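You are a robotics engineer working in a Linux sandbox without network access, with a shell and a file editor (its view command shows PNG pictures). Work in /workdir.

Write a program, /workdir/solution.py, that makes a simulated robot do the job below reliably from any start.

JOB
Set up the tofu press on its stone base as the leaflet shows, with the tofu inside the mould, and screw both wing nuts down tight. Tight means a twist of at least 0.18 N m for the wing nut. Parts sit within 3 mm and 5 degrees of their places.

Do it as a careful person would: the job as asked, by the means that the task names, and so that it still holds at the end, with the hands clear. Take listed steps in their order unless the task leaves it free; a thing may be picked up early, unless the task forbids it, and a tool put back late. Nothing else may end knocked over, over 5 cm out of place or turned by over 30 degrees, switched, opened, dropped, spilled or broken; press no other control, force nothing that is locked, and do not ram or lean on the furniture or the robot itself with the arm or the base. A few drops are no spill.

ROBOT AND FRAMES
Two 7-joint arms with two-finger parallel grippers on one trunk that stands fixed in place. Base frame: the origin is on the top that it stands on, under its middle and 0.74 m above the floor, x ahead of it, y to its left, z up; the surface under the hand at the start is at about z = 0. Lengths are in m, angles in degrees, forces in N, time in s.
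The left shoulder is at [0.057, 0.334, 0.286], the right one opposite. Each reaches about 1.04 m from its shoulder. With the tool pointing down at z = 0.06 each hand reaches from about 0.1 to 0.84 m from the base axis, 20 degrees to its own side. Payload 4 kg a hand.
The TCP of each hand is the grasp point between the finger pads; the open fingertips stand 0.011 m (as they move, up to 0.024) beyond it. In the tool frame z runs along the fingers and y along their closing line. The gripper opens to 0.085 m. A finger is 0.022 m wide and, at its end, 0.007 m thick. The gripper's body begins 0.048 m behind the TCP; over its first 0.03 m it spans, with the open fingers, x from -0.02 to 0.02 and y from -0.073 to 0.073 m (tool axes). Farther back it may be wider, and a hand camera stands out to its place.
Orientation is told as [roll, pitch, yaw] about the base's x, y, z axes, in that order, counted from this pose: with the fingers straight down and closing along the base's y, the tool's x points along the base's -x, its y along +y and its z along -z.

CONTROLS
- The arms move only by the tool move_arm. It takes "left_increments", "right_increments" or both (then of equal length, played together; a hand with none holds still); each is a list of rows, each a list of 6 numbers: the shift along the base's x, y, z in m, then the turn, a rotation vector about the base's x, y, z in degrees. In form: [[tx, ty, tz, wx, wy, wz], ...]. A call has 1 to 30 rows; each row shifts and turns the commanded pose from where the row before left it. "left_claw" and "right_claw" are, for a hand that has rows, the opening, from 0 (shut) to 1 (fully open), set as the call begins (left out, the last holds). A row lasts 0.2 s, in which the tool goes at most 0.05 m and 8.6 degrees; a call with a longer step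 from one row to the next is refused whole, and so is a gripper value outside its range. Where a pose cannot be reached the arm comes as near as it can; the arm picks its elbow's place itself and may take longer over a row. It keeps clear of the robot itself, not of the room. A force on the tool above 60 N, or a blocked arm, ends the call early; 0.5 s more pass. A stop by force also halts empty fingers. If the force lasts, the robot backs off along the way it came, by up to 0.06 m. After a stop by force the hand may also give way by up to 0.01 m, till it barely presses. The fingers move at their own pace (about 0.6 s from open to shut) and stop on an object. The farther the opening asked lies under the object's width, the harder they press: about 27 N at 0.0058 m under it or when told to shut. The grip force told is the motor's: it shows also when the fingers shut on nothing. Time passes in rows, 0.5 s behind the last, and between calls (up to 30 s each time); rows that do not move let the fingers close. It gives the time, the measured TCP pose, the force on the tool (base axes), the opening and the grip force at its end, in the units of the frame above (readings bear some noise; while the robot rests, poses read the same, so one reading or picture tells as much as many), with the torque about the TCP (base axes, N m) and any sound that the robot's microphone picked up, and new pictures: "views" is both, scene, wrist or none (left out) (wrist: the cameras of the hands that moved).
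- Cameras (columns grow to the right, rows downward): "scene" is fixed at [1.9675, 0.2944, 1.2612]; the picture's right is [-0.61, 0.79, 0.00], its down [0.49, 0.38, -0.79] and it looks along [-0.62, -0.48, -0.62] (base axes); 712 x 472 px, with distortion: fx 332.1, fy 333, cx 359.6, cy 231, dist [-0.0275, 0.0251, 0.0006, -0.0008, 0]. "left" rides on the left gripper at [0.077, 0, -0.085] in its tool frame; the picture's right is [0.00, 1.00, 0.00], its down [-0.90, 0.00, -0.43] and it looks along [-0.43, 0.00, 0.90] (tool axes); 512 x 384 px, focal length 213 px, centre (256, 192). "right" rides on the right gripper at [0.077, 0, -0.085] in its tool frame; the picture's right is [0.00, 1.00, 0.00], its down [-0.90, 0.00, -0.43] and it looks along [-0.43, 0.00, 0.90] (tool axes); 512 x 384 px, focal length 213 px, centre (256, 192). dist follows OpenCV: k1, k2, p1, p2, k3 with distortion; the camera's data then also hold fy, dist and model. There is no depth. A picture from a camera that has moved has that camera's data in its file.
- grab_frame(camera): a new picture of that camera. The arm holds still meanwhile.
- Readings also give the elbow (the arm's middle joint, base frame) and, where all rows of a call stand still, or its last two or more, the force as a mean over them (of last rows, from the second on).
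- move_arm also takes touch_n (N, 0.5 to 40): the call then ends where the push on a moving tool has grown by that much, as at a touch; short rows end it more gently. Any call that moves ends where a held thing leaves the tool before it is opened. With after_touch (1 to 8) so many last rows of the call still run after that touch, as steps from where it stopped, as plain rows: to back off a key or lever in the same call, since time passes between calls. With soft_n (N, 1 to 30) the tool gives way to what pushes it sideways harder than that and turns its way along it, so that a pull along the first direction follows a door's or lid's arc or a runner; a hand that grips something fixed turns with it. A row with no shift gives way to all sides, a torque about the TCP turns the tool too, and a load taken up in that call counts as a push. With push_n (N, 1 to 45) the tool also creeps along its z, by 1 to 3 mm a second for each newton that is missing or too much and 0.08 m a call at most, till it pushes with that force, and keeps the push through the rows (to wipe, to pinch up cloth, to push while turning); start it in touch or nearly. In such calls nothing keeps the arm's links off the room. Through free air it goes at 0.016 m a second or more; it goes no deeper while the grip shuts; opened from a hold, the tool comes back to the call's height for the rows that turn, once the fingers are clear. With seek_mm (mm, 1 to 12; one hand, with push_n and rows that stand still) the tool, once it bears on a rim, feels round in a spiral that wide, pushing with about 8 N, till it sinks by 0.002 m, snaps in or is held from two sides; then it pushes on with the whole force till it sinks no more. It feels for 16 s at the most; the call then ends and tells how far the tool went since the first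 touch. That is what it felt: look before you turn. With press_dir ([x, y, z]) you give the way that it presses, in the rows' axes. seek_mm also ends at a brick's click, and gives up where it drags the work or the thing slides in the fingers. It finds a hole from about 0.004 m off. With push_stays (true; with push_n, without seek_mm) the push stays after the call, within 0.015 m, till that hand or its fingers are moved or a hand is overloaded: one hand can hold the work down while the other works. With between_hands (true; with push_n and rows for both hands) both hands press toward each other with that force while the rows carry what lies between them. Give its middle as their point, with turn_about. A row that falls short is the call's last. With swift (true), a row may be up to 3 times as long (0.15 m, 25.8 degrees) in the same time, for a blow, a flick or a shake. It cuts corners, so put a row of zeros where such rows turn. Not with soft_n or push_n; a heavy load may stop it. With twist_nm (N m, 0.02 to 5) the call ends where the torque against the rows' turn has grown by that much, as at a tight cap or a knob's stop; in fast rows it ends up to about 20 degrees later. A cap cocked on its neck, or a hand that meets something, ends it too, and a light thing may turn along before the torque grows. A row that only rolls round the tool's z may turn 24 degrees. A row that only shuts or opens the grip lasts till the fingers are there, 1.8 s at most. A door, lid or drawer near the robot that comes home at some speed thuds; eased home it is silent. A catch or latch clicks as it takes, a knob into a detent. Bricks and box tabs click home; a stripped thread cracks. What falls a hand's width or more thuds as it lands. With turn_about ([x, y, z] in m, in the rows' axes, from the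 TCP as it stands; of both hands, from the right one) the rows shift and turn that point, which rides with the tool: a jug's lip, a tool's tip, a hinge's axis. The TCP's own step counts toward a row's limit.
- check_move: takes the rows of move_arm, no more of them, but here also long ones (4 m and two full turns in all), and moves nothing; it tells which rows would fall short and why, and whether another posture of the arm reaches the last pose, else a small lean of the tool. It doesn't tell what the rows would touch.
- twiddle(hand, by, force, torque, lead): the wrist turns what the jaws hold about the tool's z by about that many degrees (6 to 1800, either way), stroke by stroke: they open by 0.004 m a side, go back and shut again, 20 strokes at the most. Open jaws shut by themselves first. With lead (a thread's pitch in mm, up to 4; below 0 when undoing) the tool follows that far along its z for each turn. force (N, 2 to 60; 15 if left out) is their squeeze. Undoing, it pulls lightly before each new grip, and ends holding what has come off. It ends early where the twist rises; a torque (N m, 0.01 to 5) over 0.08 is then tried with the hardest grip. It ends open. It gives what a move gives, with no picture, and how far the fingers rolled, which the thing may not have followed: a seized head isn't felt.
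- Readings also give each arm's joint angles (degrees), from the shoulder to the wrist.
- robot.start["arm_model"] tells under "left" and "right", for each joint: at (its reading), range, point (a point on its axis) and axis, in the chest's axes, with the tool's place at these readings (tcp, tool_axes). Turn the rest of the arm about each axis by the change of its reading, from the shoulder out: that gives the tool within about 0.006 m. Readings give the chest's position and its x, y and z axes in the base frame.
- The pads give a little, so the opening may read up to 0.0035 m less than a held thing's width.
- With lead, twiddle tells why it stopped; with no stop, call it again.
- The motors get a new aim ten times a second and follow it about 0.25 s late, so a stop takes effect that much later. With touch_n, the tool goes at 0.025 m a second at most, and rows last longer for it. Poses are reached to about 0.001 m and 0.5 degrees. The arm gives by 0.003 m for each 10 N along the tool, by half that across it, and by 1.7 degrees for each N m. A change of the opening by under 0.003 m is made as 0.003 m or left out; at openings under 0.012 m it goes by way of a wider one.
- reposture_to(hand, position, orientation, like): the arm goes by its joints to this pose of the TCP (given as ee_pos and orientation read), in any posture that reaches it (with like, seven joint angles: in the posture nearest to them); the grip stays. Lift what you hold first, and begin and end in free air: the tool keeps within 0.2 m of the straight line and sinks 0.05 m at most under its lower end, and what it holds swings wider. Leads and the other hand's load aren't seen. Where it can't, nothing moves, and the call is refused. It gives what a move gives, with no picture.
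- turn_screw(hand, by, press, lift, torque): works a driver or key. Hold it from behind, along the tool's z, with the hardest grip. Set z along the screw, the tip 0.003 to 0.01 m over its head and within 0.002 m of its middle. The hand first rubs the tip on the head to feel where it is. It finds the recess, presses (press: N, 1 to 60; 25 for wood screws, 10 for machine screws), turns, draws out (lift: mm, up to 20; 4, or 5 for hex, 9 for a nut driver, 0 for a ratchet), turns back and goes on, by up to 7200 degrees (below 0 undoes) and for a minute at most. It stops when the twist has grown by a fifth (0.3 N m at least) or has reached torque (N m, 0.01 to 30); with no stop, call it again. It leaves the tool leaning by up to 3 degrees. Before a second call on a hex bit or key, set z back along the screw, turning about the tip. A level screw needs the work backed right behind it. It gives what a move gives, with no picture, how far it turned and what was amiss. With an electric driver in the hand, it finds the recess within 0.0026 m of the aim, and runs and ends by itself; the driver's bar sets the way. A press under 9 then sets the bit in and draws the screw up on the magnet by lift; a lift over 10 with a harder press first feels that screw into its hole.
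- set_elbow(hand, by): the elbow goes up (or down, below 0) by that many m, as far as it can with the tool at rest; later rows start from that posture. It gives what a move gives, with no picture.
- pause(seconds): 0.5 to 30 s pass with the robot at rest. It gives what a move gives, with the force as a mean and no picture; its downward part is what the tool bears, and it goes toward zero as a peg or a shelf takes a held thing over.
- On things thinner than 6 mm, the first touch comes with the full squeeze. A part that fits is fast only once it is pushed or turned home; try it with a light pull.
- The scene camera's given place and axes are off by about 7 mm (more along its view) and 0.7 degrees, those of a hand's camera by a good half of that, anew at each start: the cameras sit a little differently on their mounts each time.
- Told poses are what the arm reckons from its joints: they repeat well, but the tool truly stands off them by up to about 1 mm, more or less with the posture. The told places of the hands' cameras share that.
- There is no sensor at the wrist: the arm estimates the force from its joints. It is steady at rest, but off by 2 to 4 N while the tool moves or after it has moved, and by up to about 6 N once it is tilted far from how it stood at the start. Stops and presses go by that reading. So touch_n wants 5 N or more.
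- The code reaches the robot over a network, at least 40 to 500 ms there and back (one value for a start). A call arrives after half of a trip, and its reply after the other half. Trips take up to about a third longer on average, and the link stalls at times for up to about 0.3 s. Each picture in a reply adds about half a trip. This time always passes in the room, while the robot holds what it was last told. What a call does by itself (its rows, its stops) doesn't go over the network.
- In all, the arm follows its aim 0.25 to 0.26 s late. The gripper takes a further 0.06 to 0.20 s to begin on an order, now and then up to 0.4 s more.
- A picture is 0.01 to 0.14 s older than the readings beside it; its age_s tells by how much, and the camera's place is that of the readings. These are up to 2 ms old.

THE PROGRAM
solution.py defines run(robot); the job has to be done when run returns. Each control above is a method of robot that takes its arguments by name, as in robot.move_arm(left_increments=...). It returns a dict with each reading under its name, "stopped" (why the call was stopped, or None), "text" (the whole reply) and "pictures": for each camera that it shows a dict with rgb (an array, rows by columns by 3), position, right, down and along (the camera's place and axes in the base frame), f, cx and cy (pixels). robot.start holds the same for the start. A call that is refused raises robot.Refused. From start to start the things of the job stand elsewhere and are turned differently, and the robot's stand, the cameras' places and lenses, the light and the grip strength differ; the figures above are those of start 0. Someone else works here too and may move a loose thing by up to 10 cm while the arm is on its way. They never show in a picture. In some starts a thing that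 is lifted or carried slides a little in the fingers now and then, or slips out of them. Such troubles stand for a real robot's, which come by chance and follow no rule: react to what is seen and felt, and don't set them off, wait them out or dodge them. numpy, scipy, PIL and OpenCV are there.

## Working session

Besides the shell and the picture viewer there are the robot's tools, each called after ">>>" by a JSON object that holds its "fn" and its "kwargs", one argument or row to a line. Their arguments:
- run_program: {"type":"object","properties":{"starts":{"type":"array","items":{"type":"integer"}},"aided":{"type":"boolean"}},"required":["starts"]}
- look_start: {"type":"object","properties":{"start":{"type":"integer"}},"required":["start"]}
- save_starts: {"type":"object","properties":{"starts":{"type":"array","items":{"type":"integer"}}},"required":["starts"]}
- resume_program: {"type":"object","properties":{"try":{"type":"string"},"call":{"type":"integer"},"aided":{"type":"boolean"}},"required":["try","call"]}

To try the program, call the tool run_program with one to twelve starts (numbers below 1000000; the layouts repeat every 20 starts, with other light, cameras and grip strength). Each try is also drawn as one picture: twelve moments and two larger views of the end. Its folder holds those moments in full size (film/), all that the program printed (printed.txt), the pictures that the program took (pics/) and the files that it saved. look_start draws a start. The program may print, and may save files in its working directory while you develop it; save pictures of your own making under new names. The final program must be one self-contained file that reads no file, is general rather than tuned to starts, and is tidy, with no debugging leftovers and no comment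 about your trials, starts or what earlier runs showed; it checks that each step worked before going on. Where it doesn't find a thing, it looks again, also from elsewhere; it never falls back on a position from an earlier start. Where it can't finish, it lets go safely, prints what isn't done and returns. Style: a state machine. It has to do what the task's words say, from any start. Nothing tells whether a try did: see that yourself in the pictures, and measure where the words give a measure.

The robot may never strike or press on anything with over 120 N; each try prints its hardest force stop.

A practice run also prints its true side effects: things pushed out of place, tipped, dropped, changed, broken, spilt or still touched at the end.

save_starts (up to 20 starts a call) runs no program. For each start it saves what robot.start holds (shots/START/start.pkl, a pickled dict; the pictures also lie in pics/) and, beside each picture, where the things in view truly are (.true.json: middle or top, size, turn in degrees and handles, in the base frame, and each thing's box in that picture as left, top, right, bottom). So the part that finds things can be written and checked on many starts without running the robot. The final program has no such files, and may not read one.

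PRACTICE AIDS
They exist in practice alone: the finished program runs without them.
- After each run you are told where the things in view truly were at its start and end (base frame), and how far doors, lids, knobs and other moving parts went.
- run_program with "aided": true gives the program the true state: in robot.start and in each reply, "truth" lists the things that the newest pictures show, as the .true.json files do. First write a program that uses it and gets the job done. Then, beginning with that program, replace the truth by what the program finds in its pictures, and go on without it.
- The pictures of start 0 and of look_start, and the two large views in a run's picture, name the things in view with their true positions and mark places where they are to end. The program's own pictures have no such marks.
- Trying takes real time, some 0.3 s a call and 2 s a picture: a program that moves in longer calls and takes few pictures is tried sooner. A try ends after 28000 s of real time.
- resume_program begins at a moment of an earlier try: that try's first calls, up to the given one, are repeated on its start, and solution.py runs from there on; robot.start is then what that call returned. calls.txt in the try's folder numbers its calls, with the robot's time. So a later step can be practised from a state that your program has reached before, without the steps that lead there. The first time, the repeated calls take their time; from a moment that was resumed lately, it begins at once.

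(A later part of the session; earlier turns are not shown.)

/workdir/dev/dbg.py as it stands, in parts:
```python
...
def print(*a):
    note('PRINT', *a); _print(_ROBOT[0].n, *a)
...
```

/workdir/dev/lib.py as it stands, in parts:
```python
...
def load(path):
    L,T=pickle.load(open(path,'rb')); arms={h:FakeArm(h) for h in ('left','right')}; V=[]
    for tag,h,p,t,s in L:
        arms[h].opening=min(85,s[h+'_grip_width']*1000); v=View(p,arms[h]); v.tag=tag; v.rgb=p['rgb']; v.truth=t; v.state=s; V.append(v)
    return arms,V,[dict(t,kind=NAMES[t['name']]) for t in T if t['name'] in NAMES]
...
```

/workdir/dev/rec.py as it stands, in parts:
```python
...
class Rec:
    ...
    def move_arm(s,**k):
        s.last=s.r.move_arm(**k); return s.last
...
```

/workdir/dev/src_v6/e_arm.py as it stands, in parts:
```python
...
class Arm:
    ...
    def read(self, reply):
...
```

>>> {"fn": "run_program", "kwargs": {
  "starts": [16,29,70,31,52,53,34,38],
  "aided": true
}}

```text
start 16: the program ran to its end; ended at 1891 s after 1056 calls; force stops 0; side effects: none; picture: runs/045_start16/film.png
truly, at the start (base frame, m): stone press base middle [0.467, 0.01, 0.076], turned -156.0 degrees; drain board middle [0.567, -0.27, 0.019], turned 91.0 degrees; block of tofu middle [0.456, -0.321, 0.023], turned 91.0 degrees; pressing board middle [0.375, -0.323, 0.024], turned 91.0 degrees; round pressure block middle [0.451, -0.202, 0.023], turned 91.0 degrees; press crossbar middle [0.494, 0.41, 0.02], turned -15.0 degrees; long mould board middle [0.49, 0.28, 0.035], turned 90.0 degrees; short mould board middle [0.59, 0.28, 0.035], turned 90.0 degrees; long mould board middle [0.44, 0.28, 0.035], turned 90.0 degrees; short mould board middle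 [0.54, 0.28, 0.035], turned 90.0 degrees; wing nut middle [0.343, -0.218, 0.014], turned -180.0 degrees; wing nut middle [0.358, 0.304, 0.014], turned -104.0 degrees; mould board tray middle [0.475, 0.315, 0.009], turned 90.0 degrees; tofu press leaflet middle [0.192, 0.02, 0.133], turned 88.0 degrees; tofu tray middle [0.487, -0.271, 0.007], turned 91.0 degrees
truly, at the end (base frame, m): stone press base middle [0.467, 0.01, 0.076], turned -156.0 degrees; drain board middle [0.468, 0.01, 0.036], turned 23.0 degrees; pressing board middle [0.467, 0.01, 0.093], turned 24.0 degrees; round pressure block middle [0.467, 0.01, 0.102], turned 107.0 degrees; press crossbar middle [0.468, 0.009, 0.127], turned 24.0 degrees; long mould board middle [0.481, -0.022, 0.06], turned -157.0 degrees; short mould board middle [0.518, 0.031, 0.06], turned 113.0 degrees; long mould board middle [0.454, 0.041, 0.06], turned -157.0 degrees; short mould board middle [0.417, -0.012, 0.06], turned 113.0 degrees; wing nut middle [0.563, 0.051, 0.146], turned 138.0 degrees; wing nut middle [0.372, -0.032, 0.146], turned 143.0 degrees; patchwork cloth middle [0.27, 0.583, 0.024], its own corners [[0.267, 0.595, 0.006], [0.3, 0.699, 0.006], [0.241, 0.546, 0.031], [0.302, 0.53, 0.014]], 15% lying open; mould board tray middle [0.475, 0.315, 0.009], turned 90.0 degrees; flat bamboo basket middle [0.295, 0.595, 0.018], turned 90.0 degrees; tofu tray middle [0.487, -0.271, 0.007], turned 91.0 degrees
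248 long board: the left hand did not reach its goal (stopped in row 7 (left hand): the held thing left the tool; the commanded pose is now the measured one)
648 wing nut: the left hand did not reach its goal (stopped in row 16 (left hand): the held thing left the tool; the commanded pose is now the measured one)
1056 The press is set up and both nuts are tight.

start 29: the program ran to its end; ended at 1669 s after 945 calls; force stops 0; side effects: none; picture: runs/045_start29/film.png
truly, at the start (base frame, m): stone press base middle [0.522, 0.015, 0.076], turned -62.0 degrees; drain board middle [0.574, -0.282, 0.019], turned 91.0 degrees; block of tofu middle [0.463, -0.335, 0.023], turned 91.0 degrees; pressing board middle [0.376, -0.216, 0.024], turned -92.0 degrees; round pressure block middle [0.477, -0.214, 0.023], turned -2.0 degrees; press crossbar middle [0.45, 0.406, 0.02], turned -180.0 degrees; long mould board middle [0.49, 0.28, 0.035], turned 90.0 degrees; short mould board middle [0.59, 0.28, 0.035], turned 90.0 degrees; long mould board middle [0.44, 0.28, 0.035], turned 90.0 degrees; short mould board middle [0.54, 0.28, 0.035], turned 90.0 degrees; wing nut middle [0.272, -0.292, 0.009], turned 71.0 degrees; wing nut middle [0.34, 0.326, 0.014], turned 10.0 degrees; mould board tray middle [0.475, 0.315, 0.009], turned 90.0 degrees; tofu tray middle [0.494, -0.284, 0.007], turned 91.0 degrees; tofu press leaflet middle [0.189, 0.013, 0.133], turned 88.0 degrees
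truly, at the end (base frame, m): stone press base middle [0.522, 0.015, 0.076], turned -62.0 degrees; drain board middle [0.522, 0.015, 0.036], turned 118.0 degrees; pressing board middle [0.523, 0.015, 0.093], turned -62.0 degrees; round pressure block middle [0.523, 0.015, 0.102], turned 5.0 degrees; press crossbar middle [0.522, 0.015, 0.127], turned 118.0 degrees; long mould board middle [0.492, -0.002, 0.06], turned 118.0 degrees; short mould board middle [0.549, -0.034, 0.06], turned 29.0 degrees; long mould board middle [0.552, 0.031, 0.06], turned 118.0 degrees; short mould board middle [0.496, 0.063, 0.06], turned 29.0 degrees; wing nut middle [0.473, 0.107, 0.146], turned 35.0 degrees; wing nut middle [0.571, -0.077, 0.146], turned -43.0 degrees; patchwork cloth middle [0.271, 0.583, 0.024], its own corners [[0.268, 0.595, 0.006], [0.3, 0.699, 0.006], [0.241, 0.546, 0.031], [0.302, 0.53, 0.014]], 15% lying open; flat bamboo basket middle [0.295, 0.595, 0.018], turned 90.0 degrees; mould board tray middle [0.475, 0.315, 0.009], turned 90.0 degrees; tofu tray middle [0.494, -0.284, 0.007], turned 91.0 degrees
945 The press is set up and both nuts are tight.

start 70: the program ran to its end; ended at 1689 s after 1025 calls; force stops 0; side effects: none; picture: runs/045_start70/film.png
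truly, at the start (base frame, m): stone press base middle [0.536, 0.008, 0.076], turned 2.0 degrees; drain board middle [0.609, -0.268, 0.019], turned 89.0 degrees; block of tofu middle [0.496, -0.317, 0.023], turned 89.0 degrees; pressing board middle [0.415, -0.316, 0.024], turned 89.0 degrees; round pressure block middle [0.511, -0.168, 0.023], turned -144.0 degrees; press crossbar middle [0.603, 0.413, 0.02], turned -11.0 degrees; long mould board middle [0.54, 0.28, 0.035], turned 90.0 degrees; short mould board middle [0.64, 0.28, 0.035], turned 90.0 degrees; long mould board middle [0.49, 0.28, 0.035], turned 90.0 degrees; short mould board middle [0.59, 0.28, 0.035], turned 90.0 degrees; wing nut middle [0.3, -0.316, 0.009], turned 174.0 degrees; wing nut middle [0.438, 0.355, 0.014], turned 26.0 degrees; tofu tray middle [0.529, -0.267, 0.007], turned 89.0 degrees; tofu press leaflet middle [0.243, 0.043, 0.133], turned 89.0 degrees; mould board tray middle [0.525, 0.315, 0.009], turned 90.0 degrees
truly, at the end (base frame, m): stone press base middle [0.536, 0.008, 0.076], turned 2.0 degrees; drain board middle [0.537, 0.009, 0.036], turned 2.0 degrees; pressing board middle [0.537, 0.009, 0.093], turned 2.0 degrees; round pressure block middle [0.537, 0.009, 0.102], turned -146.0 degrees; press crossbar middle [0.537, 0.008, 0.127], turned 2.0 degrees; long mould board middle [0.538, -0.025, 0.06], turned -178.0 degrees; short mould board middle [0.592, 0.011, 0.06], turned 92.0 degrees; long mould board middle [0.536, 0.043, 0.06], turned -178.0 degrees; short mould board middle [0.483, 0.007, 0.06], turned 92.0 degrees; wing nut middle [0.64, 0.012, 0.146], turned 145.0 degrees; wing nut middle [0.433, 0.005, 0.146], turned -34.0 degrees; patchwork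 cloth middle [0.321, 0.583, 0.024], its own corners [[0.318, 0.595, 0.006], [0.35, 0.699, 0.006], [0.291, 0.546, 0.031], [0.352, 0.53, 0.014]], 15% lying open; flat bamboo basket middle [0.345, 0.595, 0.018], turned 90.0 degrees; mould board tray middle [0.525, 0.315, 0.009], turned 90.0 degrees; tofu tray middle [0.529, -0.267, 0.007], turned 89.0 degrees
1025 The press is set up and both nuts are tight.

start 31: the program ran to its end; ended at 1970 s after 1030 calls; force stops 0; side effects: none; picture: runs/045_start31/film.png
truly, at the start (base frame, m): stone press base middle [0.501, 0.067, 0.076], turned -145.0 degrees; drain board middle [0.584, -0.218, 0.019], turned 90.0 degrees; block of tofu middle [0.472, -0.268, 0.023], turned 90.0 degrees; pressing board middle [0.391, -0.268, 0.024], turned 90.0 degrees; round pressure block middle [0.49, -0.175, 0.023], turned 2.0 degrees; press crossbar middle [0.475, 0.45, 0.02], turned -180.0 degrees; long mould board middle [0.49, 0.33, 0.035], turned 90.0 degrees; short mould board middle [0.59, 0.33, 0.035], turned 90.0 degrees; long mould board middle [0.44, 0.33, 0.035], turned 90.0 degrees; short mould board middle [0.54, 0.33, 0.035], turned 90.0 degrees; wing nut middle [0.361, -0.146, 0.014], turned -175.0 degrees; wing nut middle [0.342, 0.308, 0.014], turned -135.0 degrees; tofu tray middle [0.504, -0.218, 0.007], turned 90.0 degrees; tofu press leaflet middle [0.189, -0.041, 0.133], turned 93.0 degrees; mould board tray middle [0.475, 0.365, 0.009], turned 90.0 degrees
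truly, at the end (base frame, m): stone press base middle [0.501, 0.067, 0.076], turned -146.0 degrees; drain board middle [0.501, 0.067, 0.036], turned 35.0 degrees; pressing board middle [0.501, 0.066, 0.093], turned 35.0 degrees; round pressure block middle [0.501, 0.067, 0.102], turned -17.0 degrees; press crossbar middle [0.502, 0.068, 0.127], turned -146.0 degrees; long mould board middle [0.521, 0.039, 0.06], turned 35.0 degrees; short mould board middle [0.546, 0.098, 0.06], turned 125.0 degrees; long mould board middle [0.482, 0.095, 0.06], turned 35.0 degrees; short mould board middle [0.457, 0.035, 0.06], turned 125.0 degrees; wing nut middle [0.587, 0.126, 0.146], turned 156.0 degrees; wing nut middle [0.415, 0.008, 0.146], turned -139.0 degrees; mould board tray middle [0.475, 0.365, 0.009], turned 90.0 degrees; patchwork cloth middle [0.271, 0.633, 0.024], its own corners [[0.268, 0.645, 0.006], [0.3, 0.749, 0.006], [0.241, 0.596, 0.031], [0.302, 0.58, 0.014]], 15% lying open; flat bamboo basket middle [0.295, 0.645, 0.018], turned 90.0 degrees; tofu tray middle [0.504, -0.218, 0.007], turned 90.0 degrees
347 short board: it does not sit in its place
1030 The press is set up and both nuts are tight.

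start 52: the program ran to its end; ended at 1973 s after 1021 calls; force stops 0; side effects: none; picture: runs/045_start52/film.png
truly, at the start (base frame, m): stone press base middle [0.58, -0.03, 0.076], turned 38.0 degrees; drain board middle [0.61, -0.321, 0.019], turned 92.0 degrees; block of tofu middle [0.499, -0.374, 0.023], turned 92.0 degrees; pressing board middle [0.408, -0.346, 0.024], turned -94.0 degrees; round pressure block middle [0.493, -0.254, 0.023], turned 92.0 degrees; press crossbar middle [0.525, 0.35, 0.02], turned -180.0 degrees; long mould board middle [0.54, 0.23, 0.035], turned 90.0 degrees; short mould board middle [0.64, 0.23, 0.035], turned 90.0 degrees; long mould board middle [0.49, 0.23, 0.035], turned 90.0 degrees; short mould board middle [0.59, 0.23, 0.035], turned 90.0 degrees; wing nut middle [0.325, -0.33, 0.009], turned 67.0 degrees; wing nut middle [0.32, 0.262, 0.009], turned 139.0 degrees; tofu press leaflet middle [0.24, -0.03, 0.133], turned 90.0 degrees; tofu tray middle [0.53, -0.323, 0.007], turned 92.0 degrees; mould board tray middle [0.525, 0.265, 0.009], turned 90.0 degrees
truly, at the end (base frame, m): stone press base middle [0.58, -0.03, 0.076], turned 38.0 degrees; drain board middle [0.58, -0.03, 0.036], turned 37.0 degrees; pressing board middle [0.58, -0.031, 0.093], turned -143.0 degrees; round pressure block middle [0.58, -0.031, 0.102], turned 66.0 degrees; press crossbar middle [0.581, -0.029, 0.127], turned -142.0 degrees; long mould board middle [0.56, -0.004, 0.06], turned 37.0 degrees; short mould board middle [0.536, -0.065, 0.06], turned 127.0 degrees; long mould board middle [0.6, -0.058, 0.06], turned 37.0 degrees; short mould board middle [0.624, 0.002, 0.06], turned 126.0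 degrees; wing nut middle [0.663, 0.033, 0.146], turned -73.0 degrees; wing nut middle [0.498, -0.093, 0.146], turned 101.0 degrees; patchwork cloth middle [0.321, 0.533, 0.024], its own corners [[0.318, 0.545, 0.006], [0.35, 0.649, 0.006], [0.291, 0.496, 0.031], [0.352, 0.48, 0.014]], 15% lying open; flat bamboo basket middle [0.345, 0.545, 0.018], turned 90.0 degrees; tofu tray middle [0.53, -0.323, 0.007], turned 92.0 degrees; mould board tray middle [0.525, 0.265, 0.009], turned 90.0 degrees
836 wing nut: it is nowhere to be seen
1021 The press is set up and both nuts are tight.

start 53: the program ran to its end; ended at 1883 s after 971 calls; force stops 0; side effects: none; picture: runs/045_start53/film.png
truly, at the start (base frame, m): stone press base middle [0.532, 0.034, 0.076], turned -12.0 degrees; drain board middle [0.605, -0.225, 0.019], turned 90.0 degrees; block of tofu middle [0.493, -0.275, 0.023], turned 90.0 degrees; pressing board middle [0.412, -0.275, 0.024], turned 90.0 degrees; round pressure block middle [0.49, -0.155, 0.023], turned 90.0 degrees; press crossbar middle [0.535, 0.44, 0.02], turned -1.0 degrees; long mould board middle [0.54, 0.33, 0.035], turned 90.0 degrees; short mould board middle [0.64, 0.33, 0.035], turned 90.0 degrees; long mould board middle [0.49, 0.33, 0.035], turned 90.0 degrees; short mould board middle [0.59, 0.33, 0.035], turned 90.0 degrees; wing nut middle [0.307, -0.191, 0.009], turned -88.0 degrees; wing nut middle [0.427, 0.306, 0.014], turned -169.0 degrees; mould board tray middle [0.525, 0.365, 0.009], turned 90.0 degrees; tofu tray middle [0.525, -0.225, 0.007], turned 90.0 degrees; patchwork cloth middle [0.321, 0.633, 0.024], its own corners [[0.318, 0.645, 0.006], [0.35, 0.749, 0.006], [0.291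, 0.596, 0.031], [0.352, 0.58, 0.014]], 15% lying open; flat bamboo basket middle [0.345, 0.645, 0.018], turned 90.0 degrees
truly, at the end (base frame, m): stone press base middle [0.532, 0.034, 0.076], turned -13.0 degrees; drain board middle [0.532, 0.034, 0.036], turned -13.0 degrees; pressing board middle [0.533, 0.033, 0.093], turned 168.0 degrees; round pressure block middle [0.532, 0.032, 0.102], turned 86.0 degrees; press crossbar middle [0.533, 0.033, 0.127], turned -13.0 degrees; long mould board middle [0.54, 0.066, 0.06], turned 167.0 degrees; short mould board middle [0.586, 0.021, 0.06], turned 77.0 degrees; long mould board middle [0.526, 0.0, 0.06], turned 167.0 degrees; short mould board middle [0.479, 0.045, 0.06], turned 77.0 degrees; wing nut middle [0.634, 0.011, 0.146], turned -131.0 degrees; wing nut middle [0.431, 0.057, 0.146], turned 165.0 degrees; patchwork cloth middle [0.321, 0.633, 0.024], its own corners [[0.318, 0.645, 0.006], [0.35, 0.749, 0.006], [0.291, 0.596, 0.031], [0.352, 0.58, 0.014]], 15% lying open; mould board tray middle [0.525, 0.365, 0.009], turned 90.0 degrees; flat bamboo basket middle [0.345, 0.645, 0.018], turned 90.0 degrees; tofu tray middle [0.525, -0.225, 0.007], turned 90.0 degrees
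71 drain board: it is no longer where it was seen
971 The press is set up and both nuts are tight.

start 34: the program ran to its end; ended at 1985 s after 1019 calls; force stops 0; side effects: none; picture: runs/045_start34/film.png
truly, at the start (base frame, m): stone press base middle [0.56, -0.064, 0.076], turned -25.0 degrees; drain board middle [0.624, -0.367, 0.019], turned 89.0 degrees; block of tofu middle [0.511, -0.415, 0.023], turned 89.0 degrees; pressing board middle [0.335, -0.372, 0.019], turned -119.0 degrees; round pressure block middle [0.516, -0.263, 0.023], turned -99.0 degrees; press crossbar middle [0.525, 0.3, 0.02], turned -180.0 degrees; long mould board middle [0.54, 0.18, 0.035], turned 90.0 degrees; short mould board middle [0.64, 0.18, 0.035], turned 90.0 degrees; long mould board middle [0.49, 0.18, 0.035], turned 90.0 degrees; short mould board middle [0.59, 0.18, 0.035], turned 90.0 degrees; wing nut middle [0.451, -0.328, 0.014], turned 103.0 degrees; wing nut middle [0.441, 0.237, 0.014], turned 6.0 degrees; mould board tray middle [0.525, 0.215, 0.009], turned 90.0 degrees; tofu tray middle [0.544, -0.366, 0.007], turned 89.0 degrees; tofu press leaflet middle [0.234, -0.07, 0.133], turned 94.0 degrees; patchwork cloth middle [0.321, 0.483, 0.024], its own corners [[0.318, 0.495, 0.006], [0.35, 0.599, 0.006], [0.291, 0.446, 0.031], [0.352, 0.43, 0.014]], 15% lying open
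truly, at the end (base frame, m): stone press base middle [0.561, -0.064, 0.076], turned -25.0 degrees; drain board middle [0.56, -0.065, 0.036], turned 155.0 degrees; pressing board middle [0.56, -0.065, 0.093], turned 155.0 degrees; round pressure block middle [0.561, -0.065, 0.102], turned -119.0 degrees; press crossbar middle [0.561, -0.065, 0.127], turned 155.0 degrees; long mould board middle [0.575, -0.034, 0.06], turned 155.0 degrees; short mould board middle [0.511, -0.043, 0.06], turned 65.0 degrees; long mould board middle [0.546, -0.096, 0.06], turned 155.0 degrees; short mould board middle [0.611, -0.088, 0.06], turned 65.0 degrees; wing nut middle [0.466, -0.02, 0.146], turned 172.0 degrees; wing nut middle [0.655, -0.109, 0.146], turned -45.0 degrees; patchwork cloth middle [0.321, 0.483, 0.024], its own corners [[0.318, 0.495, 0.006], [0.35, 0.599, 0.006], [0.291, 0.446, 0.031], [0.352, 0.43, 0.014]], 15% lying open; flat bamboo basket middle [0.345, 0.495, 0.018], turned 90.0 degrees; tofu tray middle [0.544, -0.366, 0.007], turned 89.0 degrees; mould board tray middle [0.525, 0.215, 0.009], turned 90.0 degrees
71 drain board: the fingers met something
819 wing nut: the left hand did not reach its goal (stopped in row 9 (left hand): the held thing left the tool; the commanded pose is now the measured one)
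1019 The press is set up and both nuts are tight.

start 38: the program ran to its end; ended at 1876 s after 1013 calls; force stops 0; side effects: none; picture: runs/045_start38/film.png
truly, at the start (base frame, m): stone press base middle [0.527, 0.053, 0.076], turned -8.0 degrees; drain board middle [0.628, -0.284, 0.019], turned 91.0 degrees; block of tofu middle [0.517, -0.336, 0.023], turned 91.0 degrees; pressing board middle [0.436, -0.337, 0.024], turned 91.0 degrees; round pressure block middle [0.3, -0.37, 0.018], turned -34.0 degrees; press crossbar middle [0.525, 0.4, 0.02], turned -180.0 degrees; long mould board middle [0.54, 0.28, 0.035], turned 90.0 degrees; short mould board middle [0.64, 0.28, 0.035], turned 90.0 degrees; long mould board middle [0.49, 0.28, 0.035], turned 90.0 degrees; short mould board middle [0.59, 0.28, 0.035], turned 90.0 degrees; wing nut middle [0.449, -0.194, 0.014], turned -87.0 degrees; wing nut middle [0.391, 0.25, 0.014], turned -123.0 degrees; mould board tray middle [0.525, 0.315, 0.009], turned 90.0 degrees; tofu press leaflet middle [0.244, 0.039, 0.133], turned 91.0 degrees; tofu tray middle [0.548, -0.285, 0.007], turned 91.0 degrees; patchwork cloth middle [0.321, 0.583, 0.024], its own corners [[0.318, 0.595, 0.006], [0.35, 0.699, 0.006], [0.291, 0.546, 0.031], [0.352, 0.53, 0.014]], 15% lying open
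truly, at the end (base frame, m): stone press base middle [0.527, 0.052, 0.076], turned -8.0 degrees; drain board middle [0.527, 0.052, 0.036], turned 172.0 degrees; pressing board middle [0.528, 0.051, 0.093], turned 173.0 degrees; round pressure block middle [0.528, 0.051, 0.102], turned -44.0 degrees; press crossbar middle [0.528, 0.053, 0.127], turned 172.0 degrees; long mould board middle [0.531, 0.085, 0.06], turned 173.0 degrees; short mould board middle [0.582, 0.044, 0.06], turned 83.0 degrees; long mould board middle [0.523, 0.018, 0.06], turned 172.0 degrees; short mould board middle [0.473, 0.058, 0.06], turned 83.0 degrees; wing nut middle [0.631, 0.038, 0.146], turned -145.0 degrees; wing nut middle [0.424, 0.067, 0.146], turned -144.0 degrees; patchwork cloth middle [0.321, 0.583, 0.024], its own corners [[0.318, 0.595, 0.006], [0.35, 0.699, 0.006], [0.291, 0.546, 0.031], [0.352, 0.53, 0.014]], 15% lying open; flat bamboo basket middle [0.345, 0.595, 0.018], turned 90.0 degrees; mould board tray middle [0.525, 0.315, 0.009], turned 90.0 degrees; tofu tray middle [0.548, -0.285, 0.007], turned 91.0 degrees
73 drain board: the fingers met something
156 tofu: it is not seen between the fingers
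163 tofu: it slipped out of the fingers
680 wing nut: the fingers did not close on it
1013 The press is set up and both nuts are tight.
```

```bash
cd /workdir; ./s 045 60 0; E="$(cat X)|stray|stroke|slides|twists|watch"; ./n 045_start38 60 200 "$E" | cut -c1-130; ./n 045_start38 668 700 "$E"| cut -c1-130; echo; ./n 045_start34 60 95 "$E"| cut -c1-130; echo; ./n 045_start53 60 95 "$E"| cut -c1-130
```

```text
== 045_start16 11 insp, 2 chk, 1 unt, 1 rise, 5 slid, 1 nudge, blocked: wingn:11 wingn:11  1 fin
== 045_start29 11 insp, 4 chk, 0 unt, 1 rise, 1 slid, 0 nudge, blocked:  1 fin
== 045_start31 12 insp, 2 chk, 2 unt, 2 rise, 4 slid, 0 nudge, blocked:  1 fin
== 045_start34 11 insp, 0 chk, 1 unt, 1 rise, 2 slid, 0 nudge, blocked:  1 fin
== 045_start38 11 insp, 9 chk, 3 unt, 3 rise, 2 slid, 0 nudge, blocked:  1 fin
== 045_start52 11 insp, 1 chk, 2 unt, 2 rise, 3 slid, 0 nudge, blocked:  1 fin
== 045_start53 11 insp, 5 chk, 2 unt, 3 rise, 1 slid, 0 nudge, blocked: longb:31 wingn:11 wingn:11  1 fin
== 045_start70 11 insp, 0 chk, 2 unt, 2 rise, 1 slid, 0 nudge, blocked: cross:7 wingn:11  1 fin
 60 UNTANGLE left [-77.2 30.3 -85.5 96.9 30.2 81.4 77.5]
 60 RISE left [-77.2 30.3 -85.5 96.9 30.2 81.4 77.5]
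 68 examine 0.84 [631.07 -284.73 17.71] [-0. -0. 1.] T[-3 1 1]/0
 68 plan [('right', 'fit', 0.0, 60, [528, 53, 20])]
 73 PRINT drain board: the fingers met something
 81 examine 0.88 [648.43 -259.48 17.87] [0. -0. 1.] T[-2 0 1]/0
 81 plan [('right', 'fit', 0.0, 60, [528, 53, 20])]
 88 pick 0.84 [0.05 0.24 0.57] 14.00 27.30 [-0.4 1.1 1.3] T[-2 1 1]/0
 94 check: left hand would fall short: row 4, 5, 6 (row 4: joint 6 at its end (1 is at the shoulder); short by 0.098 m and 39.0 de
 95 check: left hand would fall short: row 4, 5, 6, 7 (row 4: joint 6 at its end (1 is at the shoulder); short by 0.028 m and 23.0
 96 check: left hand would fall short: row 5, 6, 7 (row 5: joint 6 at its end (1 is at the shoulder); short by 0.065 m and 31.0 de
 97 check: left hand would fall short: row 4, 5 (row 4: joint 6 at its end (1 is at the shoulder); short by 0.084 m and 44.0 degre
 98 check: left hand would fall short: row 4, 5, 6, 7 (row 4: joint 6 at its end (1 is at the shoulder); short by 0.022 m and 27.0
 102 spot [547 158 166] [-0.13 -0.74 -0.66]
 133 INSPECT drain board 0.85 [0.71 0.03 -0.36] [0.03 0.07 0.32] T[-2 0 1]/0
 139 examine 0.89 [519.81 -336.86 21.48] [0. 0. 1.] T[-3 1 2]/0
 139 plan [('right', 'fit', 0, 54, [529, 52, 37])]
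 146 stop: stopped in row 1 (right hand): the held thing left the tool; the commanded pose is now the measured one
 147 pick 0.95 [-0.44 -0.56 -0.27] 46.90 1.30 [0.9 -0.2 1.3] T[-2 1 2]/0
 154 spot [556 201 209] [-0.13 -0.74 -0.66]
 156 PRINT tofu: it is not seen between the fingers
 156 start_over tofu
 163 PRINT tofu: it slipped out of the fingers
 168 look_nearby tofu
 185 examine 0.76 [519.1 56.72 52.75] [0.01 0.02 1.] T[0 -1 3]/0
 185 plan [('left', 'fit', (10.04375), 68, [529, 52, 36])]
 193 pick 0.58 [0.7 -0.66 1.28] 43.70 3.20 [1. 1. 1.4] T[0 -1 3]/0
 199 spot [549 -88 136] [-0.23 0.86 -0.46]
 673 examine 0.66 [392.9 253.51 13.84] [0.22 0.97 0.04] T[-1 -1 0]/90
 673 plan [('left', 'pass on', 2, 35, [438, 264, 99]), ('right', 'fit', 0, 50, [425, 67, 140])]
 680 pick 0.70 [0.67 0.48 1.99] 13.60 27.90 [1.8 2.6 5.3] T[-1 -1 0]/90
 680 PRINT wing nut: the fingers did not close on it
 688 examine 0.71 [398.92 249.81 12.8] [0.33 0.94 -0.01] T[-1 -1 1]/90
 688 plan [('left', 'pass on', 0, 35, [438, 264, 99]), ('right', 'fit', 0, 50, [425, 67, 140])]
 695 pick 0.73 [0.7 -0.4 -0.07] 19.20 27.30 [1.1 0.5 2.3] T[-1 -1 1]/90
 698 check: left hand would fall short: row 5, 6, 7 (row 5: joint 4 at its end (1 is at the shoulder); short by 0.007 m and 43.0 d
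 699 check: left hand would fall short: row 6, 7, 8 (row 6: joint 4 at its end (1 is at the shoulder); short by 0.018 m and 39.0 d

 66 examine 0.83 [624.31 -368.34 18.12] [-0. 0. 1.] T[0 1 1]/0
 66 plan [('right', 'fit', 0.0, 57, [561, -64, 21])]
 71 PRINT drain board: the fingers met something
 79 examine 0.84 [614.64 -397.26 18.15] [-0. 0. 1.] T[0 1 1]/0
 79 plan [('right', 'fit', 0.0, 55, [561, -64, 21])]
 86 pick 0.80 [-0.28 -0.43 0.48] 14.00 38.90 [-1.1 0.2 0.2] T[0 1 1]/0
 94 spot [535 83 190] [0.13 -0.74 -0.66]

 60 cal [(0.82), (0.77), (0.86), (0.76), (0.83), (0.8)] [-3.6 -0.51 7.02 8.44 1.75 10.73]
 60 tray [(0.81), (0.62), (0.6), (0.56), (0.49)] [525.16 365.79 4.18]
 60 crossbar [(0.79)] [535.36 440.68 19.58]
 60 long board [(0.78), (0.73), (0.56), (0.55)] [540.33 330.25 34.7]
 60 long board [(0.73), (0.54), (0.52), (0.44)] [490.27 330.72 34.56]
 60 short board [(0.72), (0.68), (0.47), (0.45)] [590.18 330.68 34.5]
 60 short board [(0.68), (0.41), (0.34), (0.34)] [640.48 331.02 33.58]
 60 wing nut [(0.71)] [426.99 306.77 13.28]
 68 examine 0.86 [605.31 -225.18 18.37] [-0. 0. 1.] T[0 0 1]/0
 68 plan [('right', 'fit', 0.0, 59, [532, 34, 21])]
 71 PRINT drain board: it is no longer where it was seen
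 79 examine 0.88 [602.54 -195.19 18.26] [-0. 0.01 1.] T[-1 0 1]/0
 79 plan [('right', 'fit', 0.0, 59, [532, 34, 21])]
 86 pick 0.81 [-0.8 0.18 -0.64] 14.00 44.70 [2.4 -1.9 0.5] T[0 0 1]/0
 94 spot [522 95 143] [0.13 -0.74 -0.66]
```

```bash
cd /workdir; ./n 045_start38 139 245 "$(cat X)|stray|stroke|twists" | cut -c1-170; sed -n '143,165p' runs/045_start38/calls.txt | cut -c1-200; for s in 16 29 70 31 52 53 34; do awk '/ pick \[.tofu/{f=1} f&&/ pick [0-9]/{print; exit}' runs/045_start$s/notes.txt | sed -E 's/ +/ /g'; done; python dev/show.py 045_start38 148 155 156 >/dev/null
```

```text
 139 examine 0.89 [519.81 -336.86 21.48] [0. 0. 1.] T[-3 1 2]/0
 139 plan [('right', 'fit', 0, 54, [529, 52, 37])]
 146 stop: stopped in row 1 (right hand): the held thing left the tool; the commanded pose is now the measured one
 147 pick 0.95 [-0.44 -0.56 -0.27] 46.90 1.30 [0.9 -0.2 1.3] T[-2 1 2]/0
 154 spot [556 201 209] [-0.13 -0.74 -0.66]
 156 watch [0.32 0.31 0.54 0.8] chg [-0.5 -0.1 0.3 -0.6 -2.4 -0.8] err [1.6 -0.6 24.4 0.3 -1.2 0.3] F -1 T[-3 0 -20]/3
 156 PRINT tofu: it is not seen between the fingers
 156 start_over tofu
 163 PRINT tofu: it slipped out of the fingers
 168 look_nearby tofu
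 185 examine 0.76 [519.1 56.72 52.75] [0.01 0.02 1.] T[0 -1 3]/0
 185 plan [('left', 'fit', (10.04375), 68, [529, 52, 36])]
 193 pick 0.58 [0.7 -0.66 1.28] 43.70 3.20 [1. 1. 1.4] T[0 -1 3]/0
 199 spot [549 -88 136] [-0.23 0.86 -0.46]
 201 watch [0.67 0.5 0.49 0.78] chg [0.7 -1. -1.1 2.1 -0.1 -0.2] err [-2.1 -0.3 26.6 -1.4 -0.1 -0.3] F -1 T[-1 -1 2]/1
 204 watch [0.69 0.66 0.46 0.8] chg [0.4 -0.6 -1. 1.6 0.5 0.1] err [-0.3 -0.1 7.9 -0.9 0.1 0.1] F -2 T[-1 -1 2]/1
 207 watch [0.69 0.68 0.46 0.78] chg [0.1 -0.1 -0.2 0.3 0.2 0.1] err [-0.7 -0.1 6.5 -0.4 0.4 0.1] F -2 T[-1 -2 2]/1
 210 watch [0.66 0.68 0.46 0.78] chg [0. -0.1 -0. 0.3 0.2 0.] err [-0.3 -0.1 4.3 -0.4 -0.2 0.1] F -2 T[-1 -2 2]/2
 213 watch [0.66 0.65 0.43 0.77] chg [0. -0.1 -0. 0.2 0.3 0.] err [0.1 -0.1 2.2 -0.3 0.4 0.] F -1 T[0 -2 1]/2
 216 slides [0.59 0.61 0.25 0.23]
 216 watch [0.63 0.68 0.42 0.77] chg [-0.1 0.1 0.4 -0.6 -1.2 0.2] err [-0.1 0. 0.1 0.1 -0.7 -0.2] F 3 T[-1 -2 2]/1
 226 INSPECT tofu 0.60 [-0.07 -1.1 -0.4] [-1.07 -0.28 0.] T[-1 -2 2]/0
 232 examine 0.86 [540.23 280.86 33.4] [-0. 0.01 1.] T[0 -1 2]/0
 232 plan [('left', 'fit', 0, 71, [531, 87, 28])]
 239 pick 0.93 [-0.78 -0.33 0.73] 10.10 27.90 [1.2 0.6 1.2] T[0 0 2]/0
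 245 spot [501 -52 152] [0.08 0.89 -0.46]
143 234.3 s move_arm
144 236.6 s move_arm
145 237.6 s move_arm
146 239.3 s move_arm
147 240.2 s move_arm
148 240.4 s grab_frame
149 242.1 s move_arm
150 242.4 s check_move
151 248.3 s move_arm
152 248.7 s check_move
153 255.4 s move_arm
154 257.4 s move_arm
155 257.6 s grab_frame
156 257.9 s grab_frame
157 259.3 s check_move
158 266.0 s move_arm
159 267.9 s move_arm
160 270.3 s move_arm
161 272.0 s move_arm
162 272.9 s move_arm
163 273.8 s move_arm
164 274.7 s move_arm
165 275.6 s move_arm
 124 pick 0.85 [-0.6 -0.43 0.32] 46.80 2.60 [-0.2 -1.1 0.7] T[1 1 0]/0
 122 pick 0.91 [0.49 0.2 1.19] 46.80 2.50 [2.5 1.5 3.1] T[-1 -2 1]/0
 130 pick 0.85 [-0.34 -0.14 0.4 ] 47.10 1.90 [-0.6 0.1 1.3] T[-1 -1 1]/0
 124 pick 0.86 [ 0.22 -0.72 0.37] 47.20 2.50 [2.1 0. 2.6] T[ 1 -2 0]/0
 123 pick 0.88 [ 1.39 -0.42 1.7 ] 46.10 3.10 [-0.9 0.8 1.8] T[-1 -1 0]/0
 136 pick 0.82 [0.87 0.12 1.2 ] 44.40 4.50 [ 0.9 -1.9 2.3] T[0 0 1]/0
 142 pick 0.94 [0.3 0.15 1.42] 45.10 3.90 [-1.9 -2.2 0.7] T[0 1 1]/0
```

View /workdir/v/s.png

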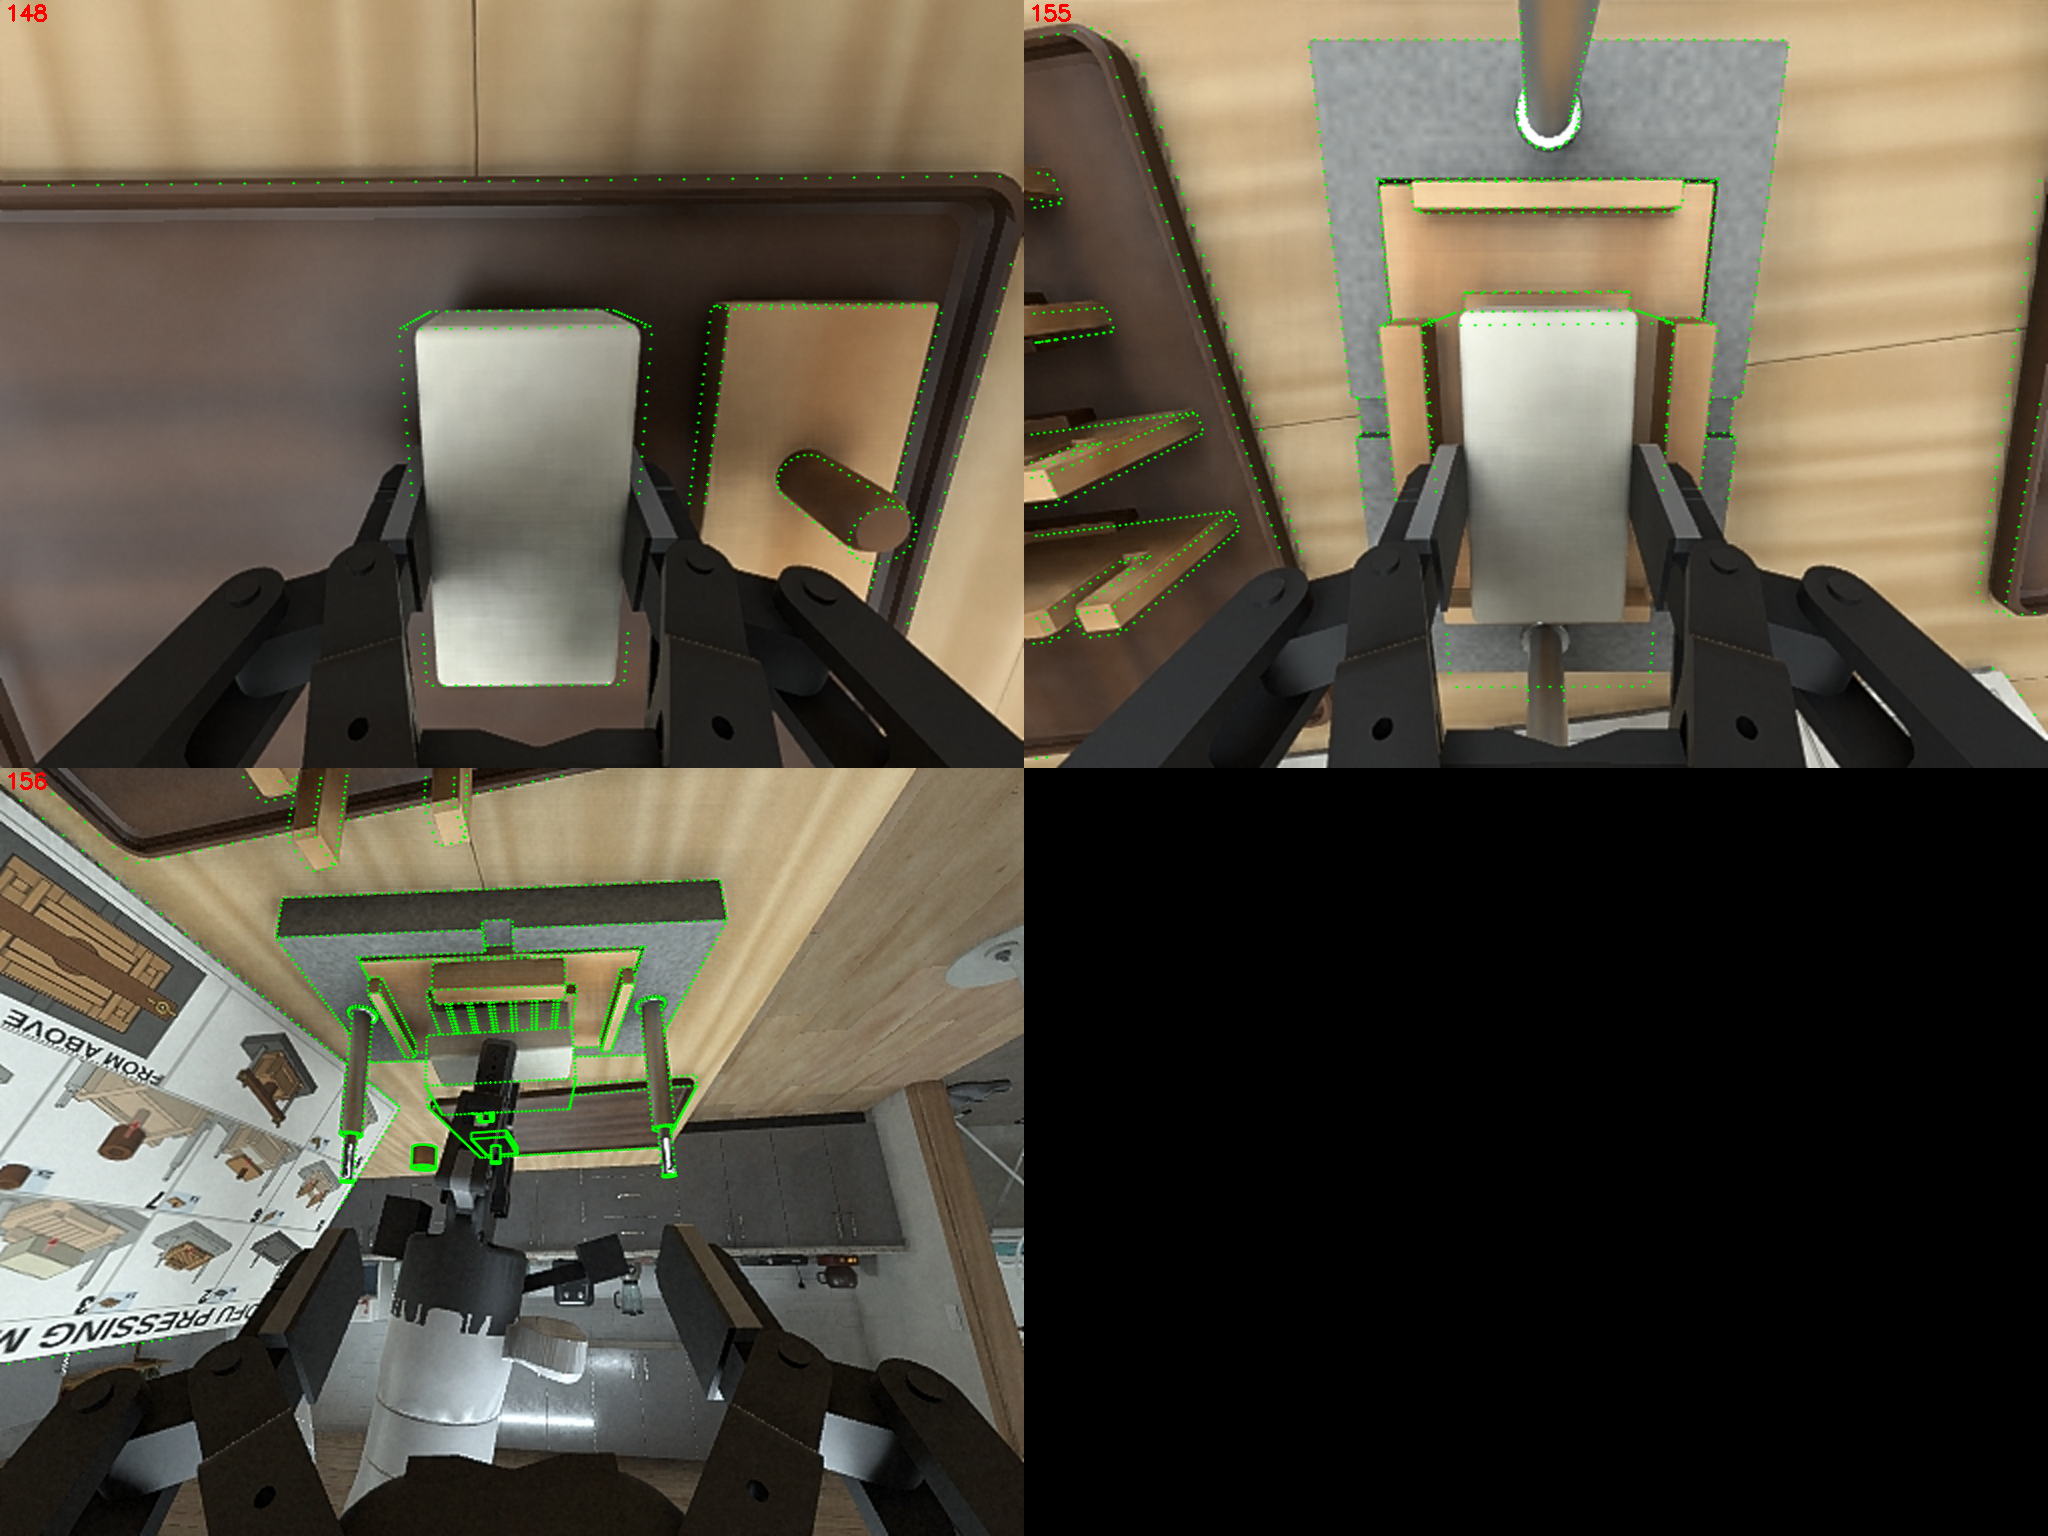

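```bash
cd /workdir; cat > dev/t4.py <<'EOF'
import pickle,numpy as np,glob,sys,re,os
for d in sorted(sum([glob.glob(f'runs/{r}_start*') for r in sys.argv[1:]],[])):
    if not os.path.exists(d+'/log.pkl'): continue
    pics,log=pickle.load(open(d+'/log.pkl','rb')); L=open(d+'/notes.txt',errors='ignore').read().split('\n')
    c=[int(l.split()[0]) for l in L if " carry ['tofu" in l]
    if not c: continue
    n0=max(n for n in pics if n<c[0]); hand=pics[n0][0]; out=[]
    for n in [n0]+[n for n in sorted(pics) if n>c[0] and pics[n][0]==hand][:4]:
        st=pics[n][3]; T=[t for t in pics[n][2] or [] if 'block of tofu' in t['name']]
        if T: out.append('%5.1f/%.1f dz%5.1f'%(st[hand+'_grip_width']*1000,st[hand+'_grasp_force'],1000*(T[0]['centre'][2]-st[hand+'_ee_pos'][2])))
    print(d[5:].ljust(12),' | '.join(out))
EOF
python dev/t4.py 032 035 037 045
```

```text
032_start0    44.9/4.1 dz-14.7 |  44.4/3.8 dz-14.2 |  44.4/2.8 dz-14.9 |  44.4/3.7 dz-14.4 |  44.4/3.3 dz-14.2
032_start1    46.4/2.6 dz-12.9 |  46.4/1.6 dz-13.1 |  46.4/1.7 dz-13.0 |  46.4/1.5 dz-12.7 |  46.4/1.9 dz-12.8
032_start13   45.3/3.9 dz-13.5 |  45.0/2.5 dz-13.5 |  45.0/2.4 dz-13.9 |  45.0/3.4 dz-12.9 |  45.0/3.4 dz-13.5
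032_start14   46.4/2.6 dz-14.5 |  46.4/1.8 dz-14.4 |  46.4/1.6 dz-14.3 |  46.4/2.0 dz-14.3 |  46.4/1.9 dz-15.3
032_start15   46.4/2.3 dz-14.5 |  46.1/2.6 dz-17.9 |  46.1/2.0 dz-17.9 |  46.1/1.8 dz-17.8 |  46.1/2.4 dz-17.6
032_start17   45.6/3.2 dz-13.5 |  45.6/2.3 dz-13.4 |  45.6/2.8 dz-13.5 |  45.6/2.8 dz-13.7 |  45.6/2.7 dz-13.5
032_start18   45.2/3.6 dz-12.8 |  44.9/3.3 dz-13.6 |  44.9/3.3 dz-13.0 |  44.9/3.2 dz-13.4 |  44.9/2.8 dz-13.2
032_start19   46.8/2.3 dz-12.6 |  46.8/2.0 dz-20.2 |  46.8/2.0 dz-19.4 |  46.8/2.2 dz-20.2 |  46.8/2.3 dz-20.8
032_start3    46.4/2.9 dz-14.7 |  46.0/2.4 dz-20.2 |  46.0/1.8 dz-20.9 |  46.0/2.7 dz-20.7 |  46.0/1.9 dz-20.7
032_start6    44.9/3.9 dz-13.7 |  44.5/3.0 dz-13.9 |  44.5/3.3 dz-13.8 |  44.5/3.4 dz-12.9 |  44.5/3.0 dz-14.2
032_start8    44.8/4.1 dz-13.8 |  44.8/3.6 dz-13.9 |  44.8/3.3 dz-13.0 |  44.8/3.0 dz-13.4 |  45.2/4.9 dz-17.0
035_start15   46.4/2.7 dz-12.3 |  46.1/2.7 dz-18.1 |  46.1/2.3 dz-17.5 |  46.1/2.0 dz-17.8 |  46.1/2.4 dz-17.4
035_start16   46.1/3.4 dz-15.4 |  46.1/2.3 dz-15.5 |  46.1/1.9 dz-15.4 |  46.1/2.7 dz-32.2 |  46.1/2.6 dz-32.2
035_start17   44.9/4.8 dz-13.2 |  44.5/3.5 dz-13.3 |  44.5/3.5 dz-13.4 |  44.5/3.1 dz-13.5 |  44.5/3.5 dz-13.4
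035_start3    46.4/2.6 dz-13.6 |  46.0/1.9 dz-13.7 |  46.0/2.9 dz-12.9 |  46.0/2.4 dz-13.7 |  46.0/2.2 dz-13.8
035_start44   46.5/2.5 dz-13.3 |  46.5/2.1 dz-12.7 |  46.5/2.2 dz-13.5 |  46.5/2.3 dz-13.6 |  46.5/2.0 dz-12.5
035_start45   46.0/2.6 dz-13.5 |  46.0/1.4 dz-21.2 |  46.0/2.3 dz-21.2 |  46.0/2.3 dz-20.7 |  46.0/2.4 dz-21.2
035_start6    46.4/2.6 dz-11.8 |  46.0/2.4 dz-12.4 |  46.0/2.1 dz-12.5 |  46.0/1.8 dz-11.6 |  46.0/2.4 dz-12.0
035_start8    46.0/2.8 dz-13.2 |  46.0/2.2 dz-13.0 |  46.0/2.6 dz-12.9 |  46.0/2.8 dz-13.2 |  46.0/2.5 dz-12.4
037_start16   46.3/2.7 dz-14.1 |  85.3/0.1 dz-204.5 |  85.3/0.1 dz-211.2 |  85.3/0.0 dz-204.0 |  85.3/0.0 dz-72.3
037_start26   46.1/2.6 dz-14.2 |  46.1/2.2 dz-13.8 |  46.1/2.4 dz-14.6 |  46.1/2.2 dz-14.1 |  46.1/2.6 dz-13.9
037_start40   46.4/2.7 dz-12.9 |  46.1/2.0 dz-12.6 |  46.1/2.1 dz-12.0 |  46.1/2.2 dz-13.0 |  46.1/1.9 dz-13.2
037_start41   46.1/3.1 dz-12.9 |  46.1/2.4 dz-13.5 |  46.1/2.2 dz-12.9 |  46.1/2.7 dz-13.3 |  46.1/2.8 dz-13.0
037_start62   46.4/2.6 dz-13.2 |  46.0/2.2 dz-13.4 |  46.0/1.6 dz-13.0 |  46.0/1.9 dz-13.4 |  46.0/2.5 dz-12.8
037_start64   46.1/2.4 dz-12.2 |  46.1/2.4 dz-12.5 |  46.1/1.5 dz-12.3 |  46.1/2.0 dz-12.5 |  46.1/2.3 dz-12.1
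037_start65   45.9/2.4 dz-13.4 |  45.9/2.2 dz-13.6 |  45.9/1.9 dz-13.2 |  45.9/2.2 dz-14.0 |  45.9/2.2 dz-13.5
037_start67   46.4/3.0 dz-14.0 |  46.0/2.2 dz-14.2 |  46.0/2.6 dz-13.9 |  46.0/2.0 dz-13.9 |  46.0/2.8 dz-13.8
045_start16   46.8/2.6 dz-13.9 |  46.3/1.8 dz-14.2 |  46.3/1.4 dz-14.1 |  46.8/2.3 dz-14.4 |  46.3/1.4 dz-14.1
045_start29   46.8/2.5 dz-13.6 |  46.8/2.1 dz-13.7 |  46.8/2.0 dz-13.7 |  46.8/1.6 dz-14.2 |  46.8/2.0 dz-13.3
045_start31   47.2/2.5 dz-13.5 |  46.8/1.3 dz-13.1 |  46.8/1.9 dz-13.1 |  46.8/1.5 dz-13.3 |  46.8/1.6 dz-13.3
045_start34   45.1/3.9 dz-13.5 |  44.8/3.1 dz-13.7 |  44.8/3.0 dz-13.4 |  44.8/3.3 dz-13.6 |  44.8/2.9 dz-13.0
045_start38   46.9/1.3 dz-11.5 |  46.5/0.5 dz-33.6 |  85.1/0.1 dz-54.4 |  85.1/0.1 dz-73.4 |  85.1/0.0 dz-75.4
045_start52   46.1/3.1 dz-15.4 |  45.7/2.3 dz-15.6 |  45.7/2.5 dz-15.0 |  45.7/2.6 dz-15.9 |  45.7/2.2 dz-15.1
045_start53   44.4/4.5 dz-13.3 |  44.4/3.8 dz-12.6 |  44.4/4.0 dz-12.9 |  44.4/3.8 dz-13.6 |  44.4/3.8 dz-13.2
045_start70   47.1/1.9 dz-13.1 |  46.7/1.5 dz-13.5 |  46.7/2.1 dz-13.8 |  46.7/1.5 dz-13.5 |  46.7/2.2 dz-13.6
```

```bash
cd /workdir; cp solution.py /tmp/sol_dbg.py; cat > solution.py <<'EOF'
import numpy as np
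def run(robot):
    def ask(w, n=1):
        r = robot.move_arm(right_increments=[[0.0]*6]*n, right_claw=w/85)
        return r['right_grip_width']*1000, r['right_grasp_force'], r['stopped'], r['time']
    for w in (47.5, 47, 46.5, 46):
        out = []
        for k in range(14):
            t0 = ask(61)[3]
            a = ask(w); b = ask(a[0])
            out.append('%.1f/%.1f%s' % (b[0], (a[1]+b[1])/2, '!' if a[2] or b[2] else ''))
        print(w, ' '.join(out))
EOF
sed -n '132,137p' runs/045_start53/calls.txt
```

```text
132 248.9 s move_arm
133 251.3 s move_arm
134 252.2 s move_arm
135 253.6 s move_arm
136 254.6 s move_arm
137 254.9 s grab_frame
```

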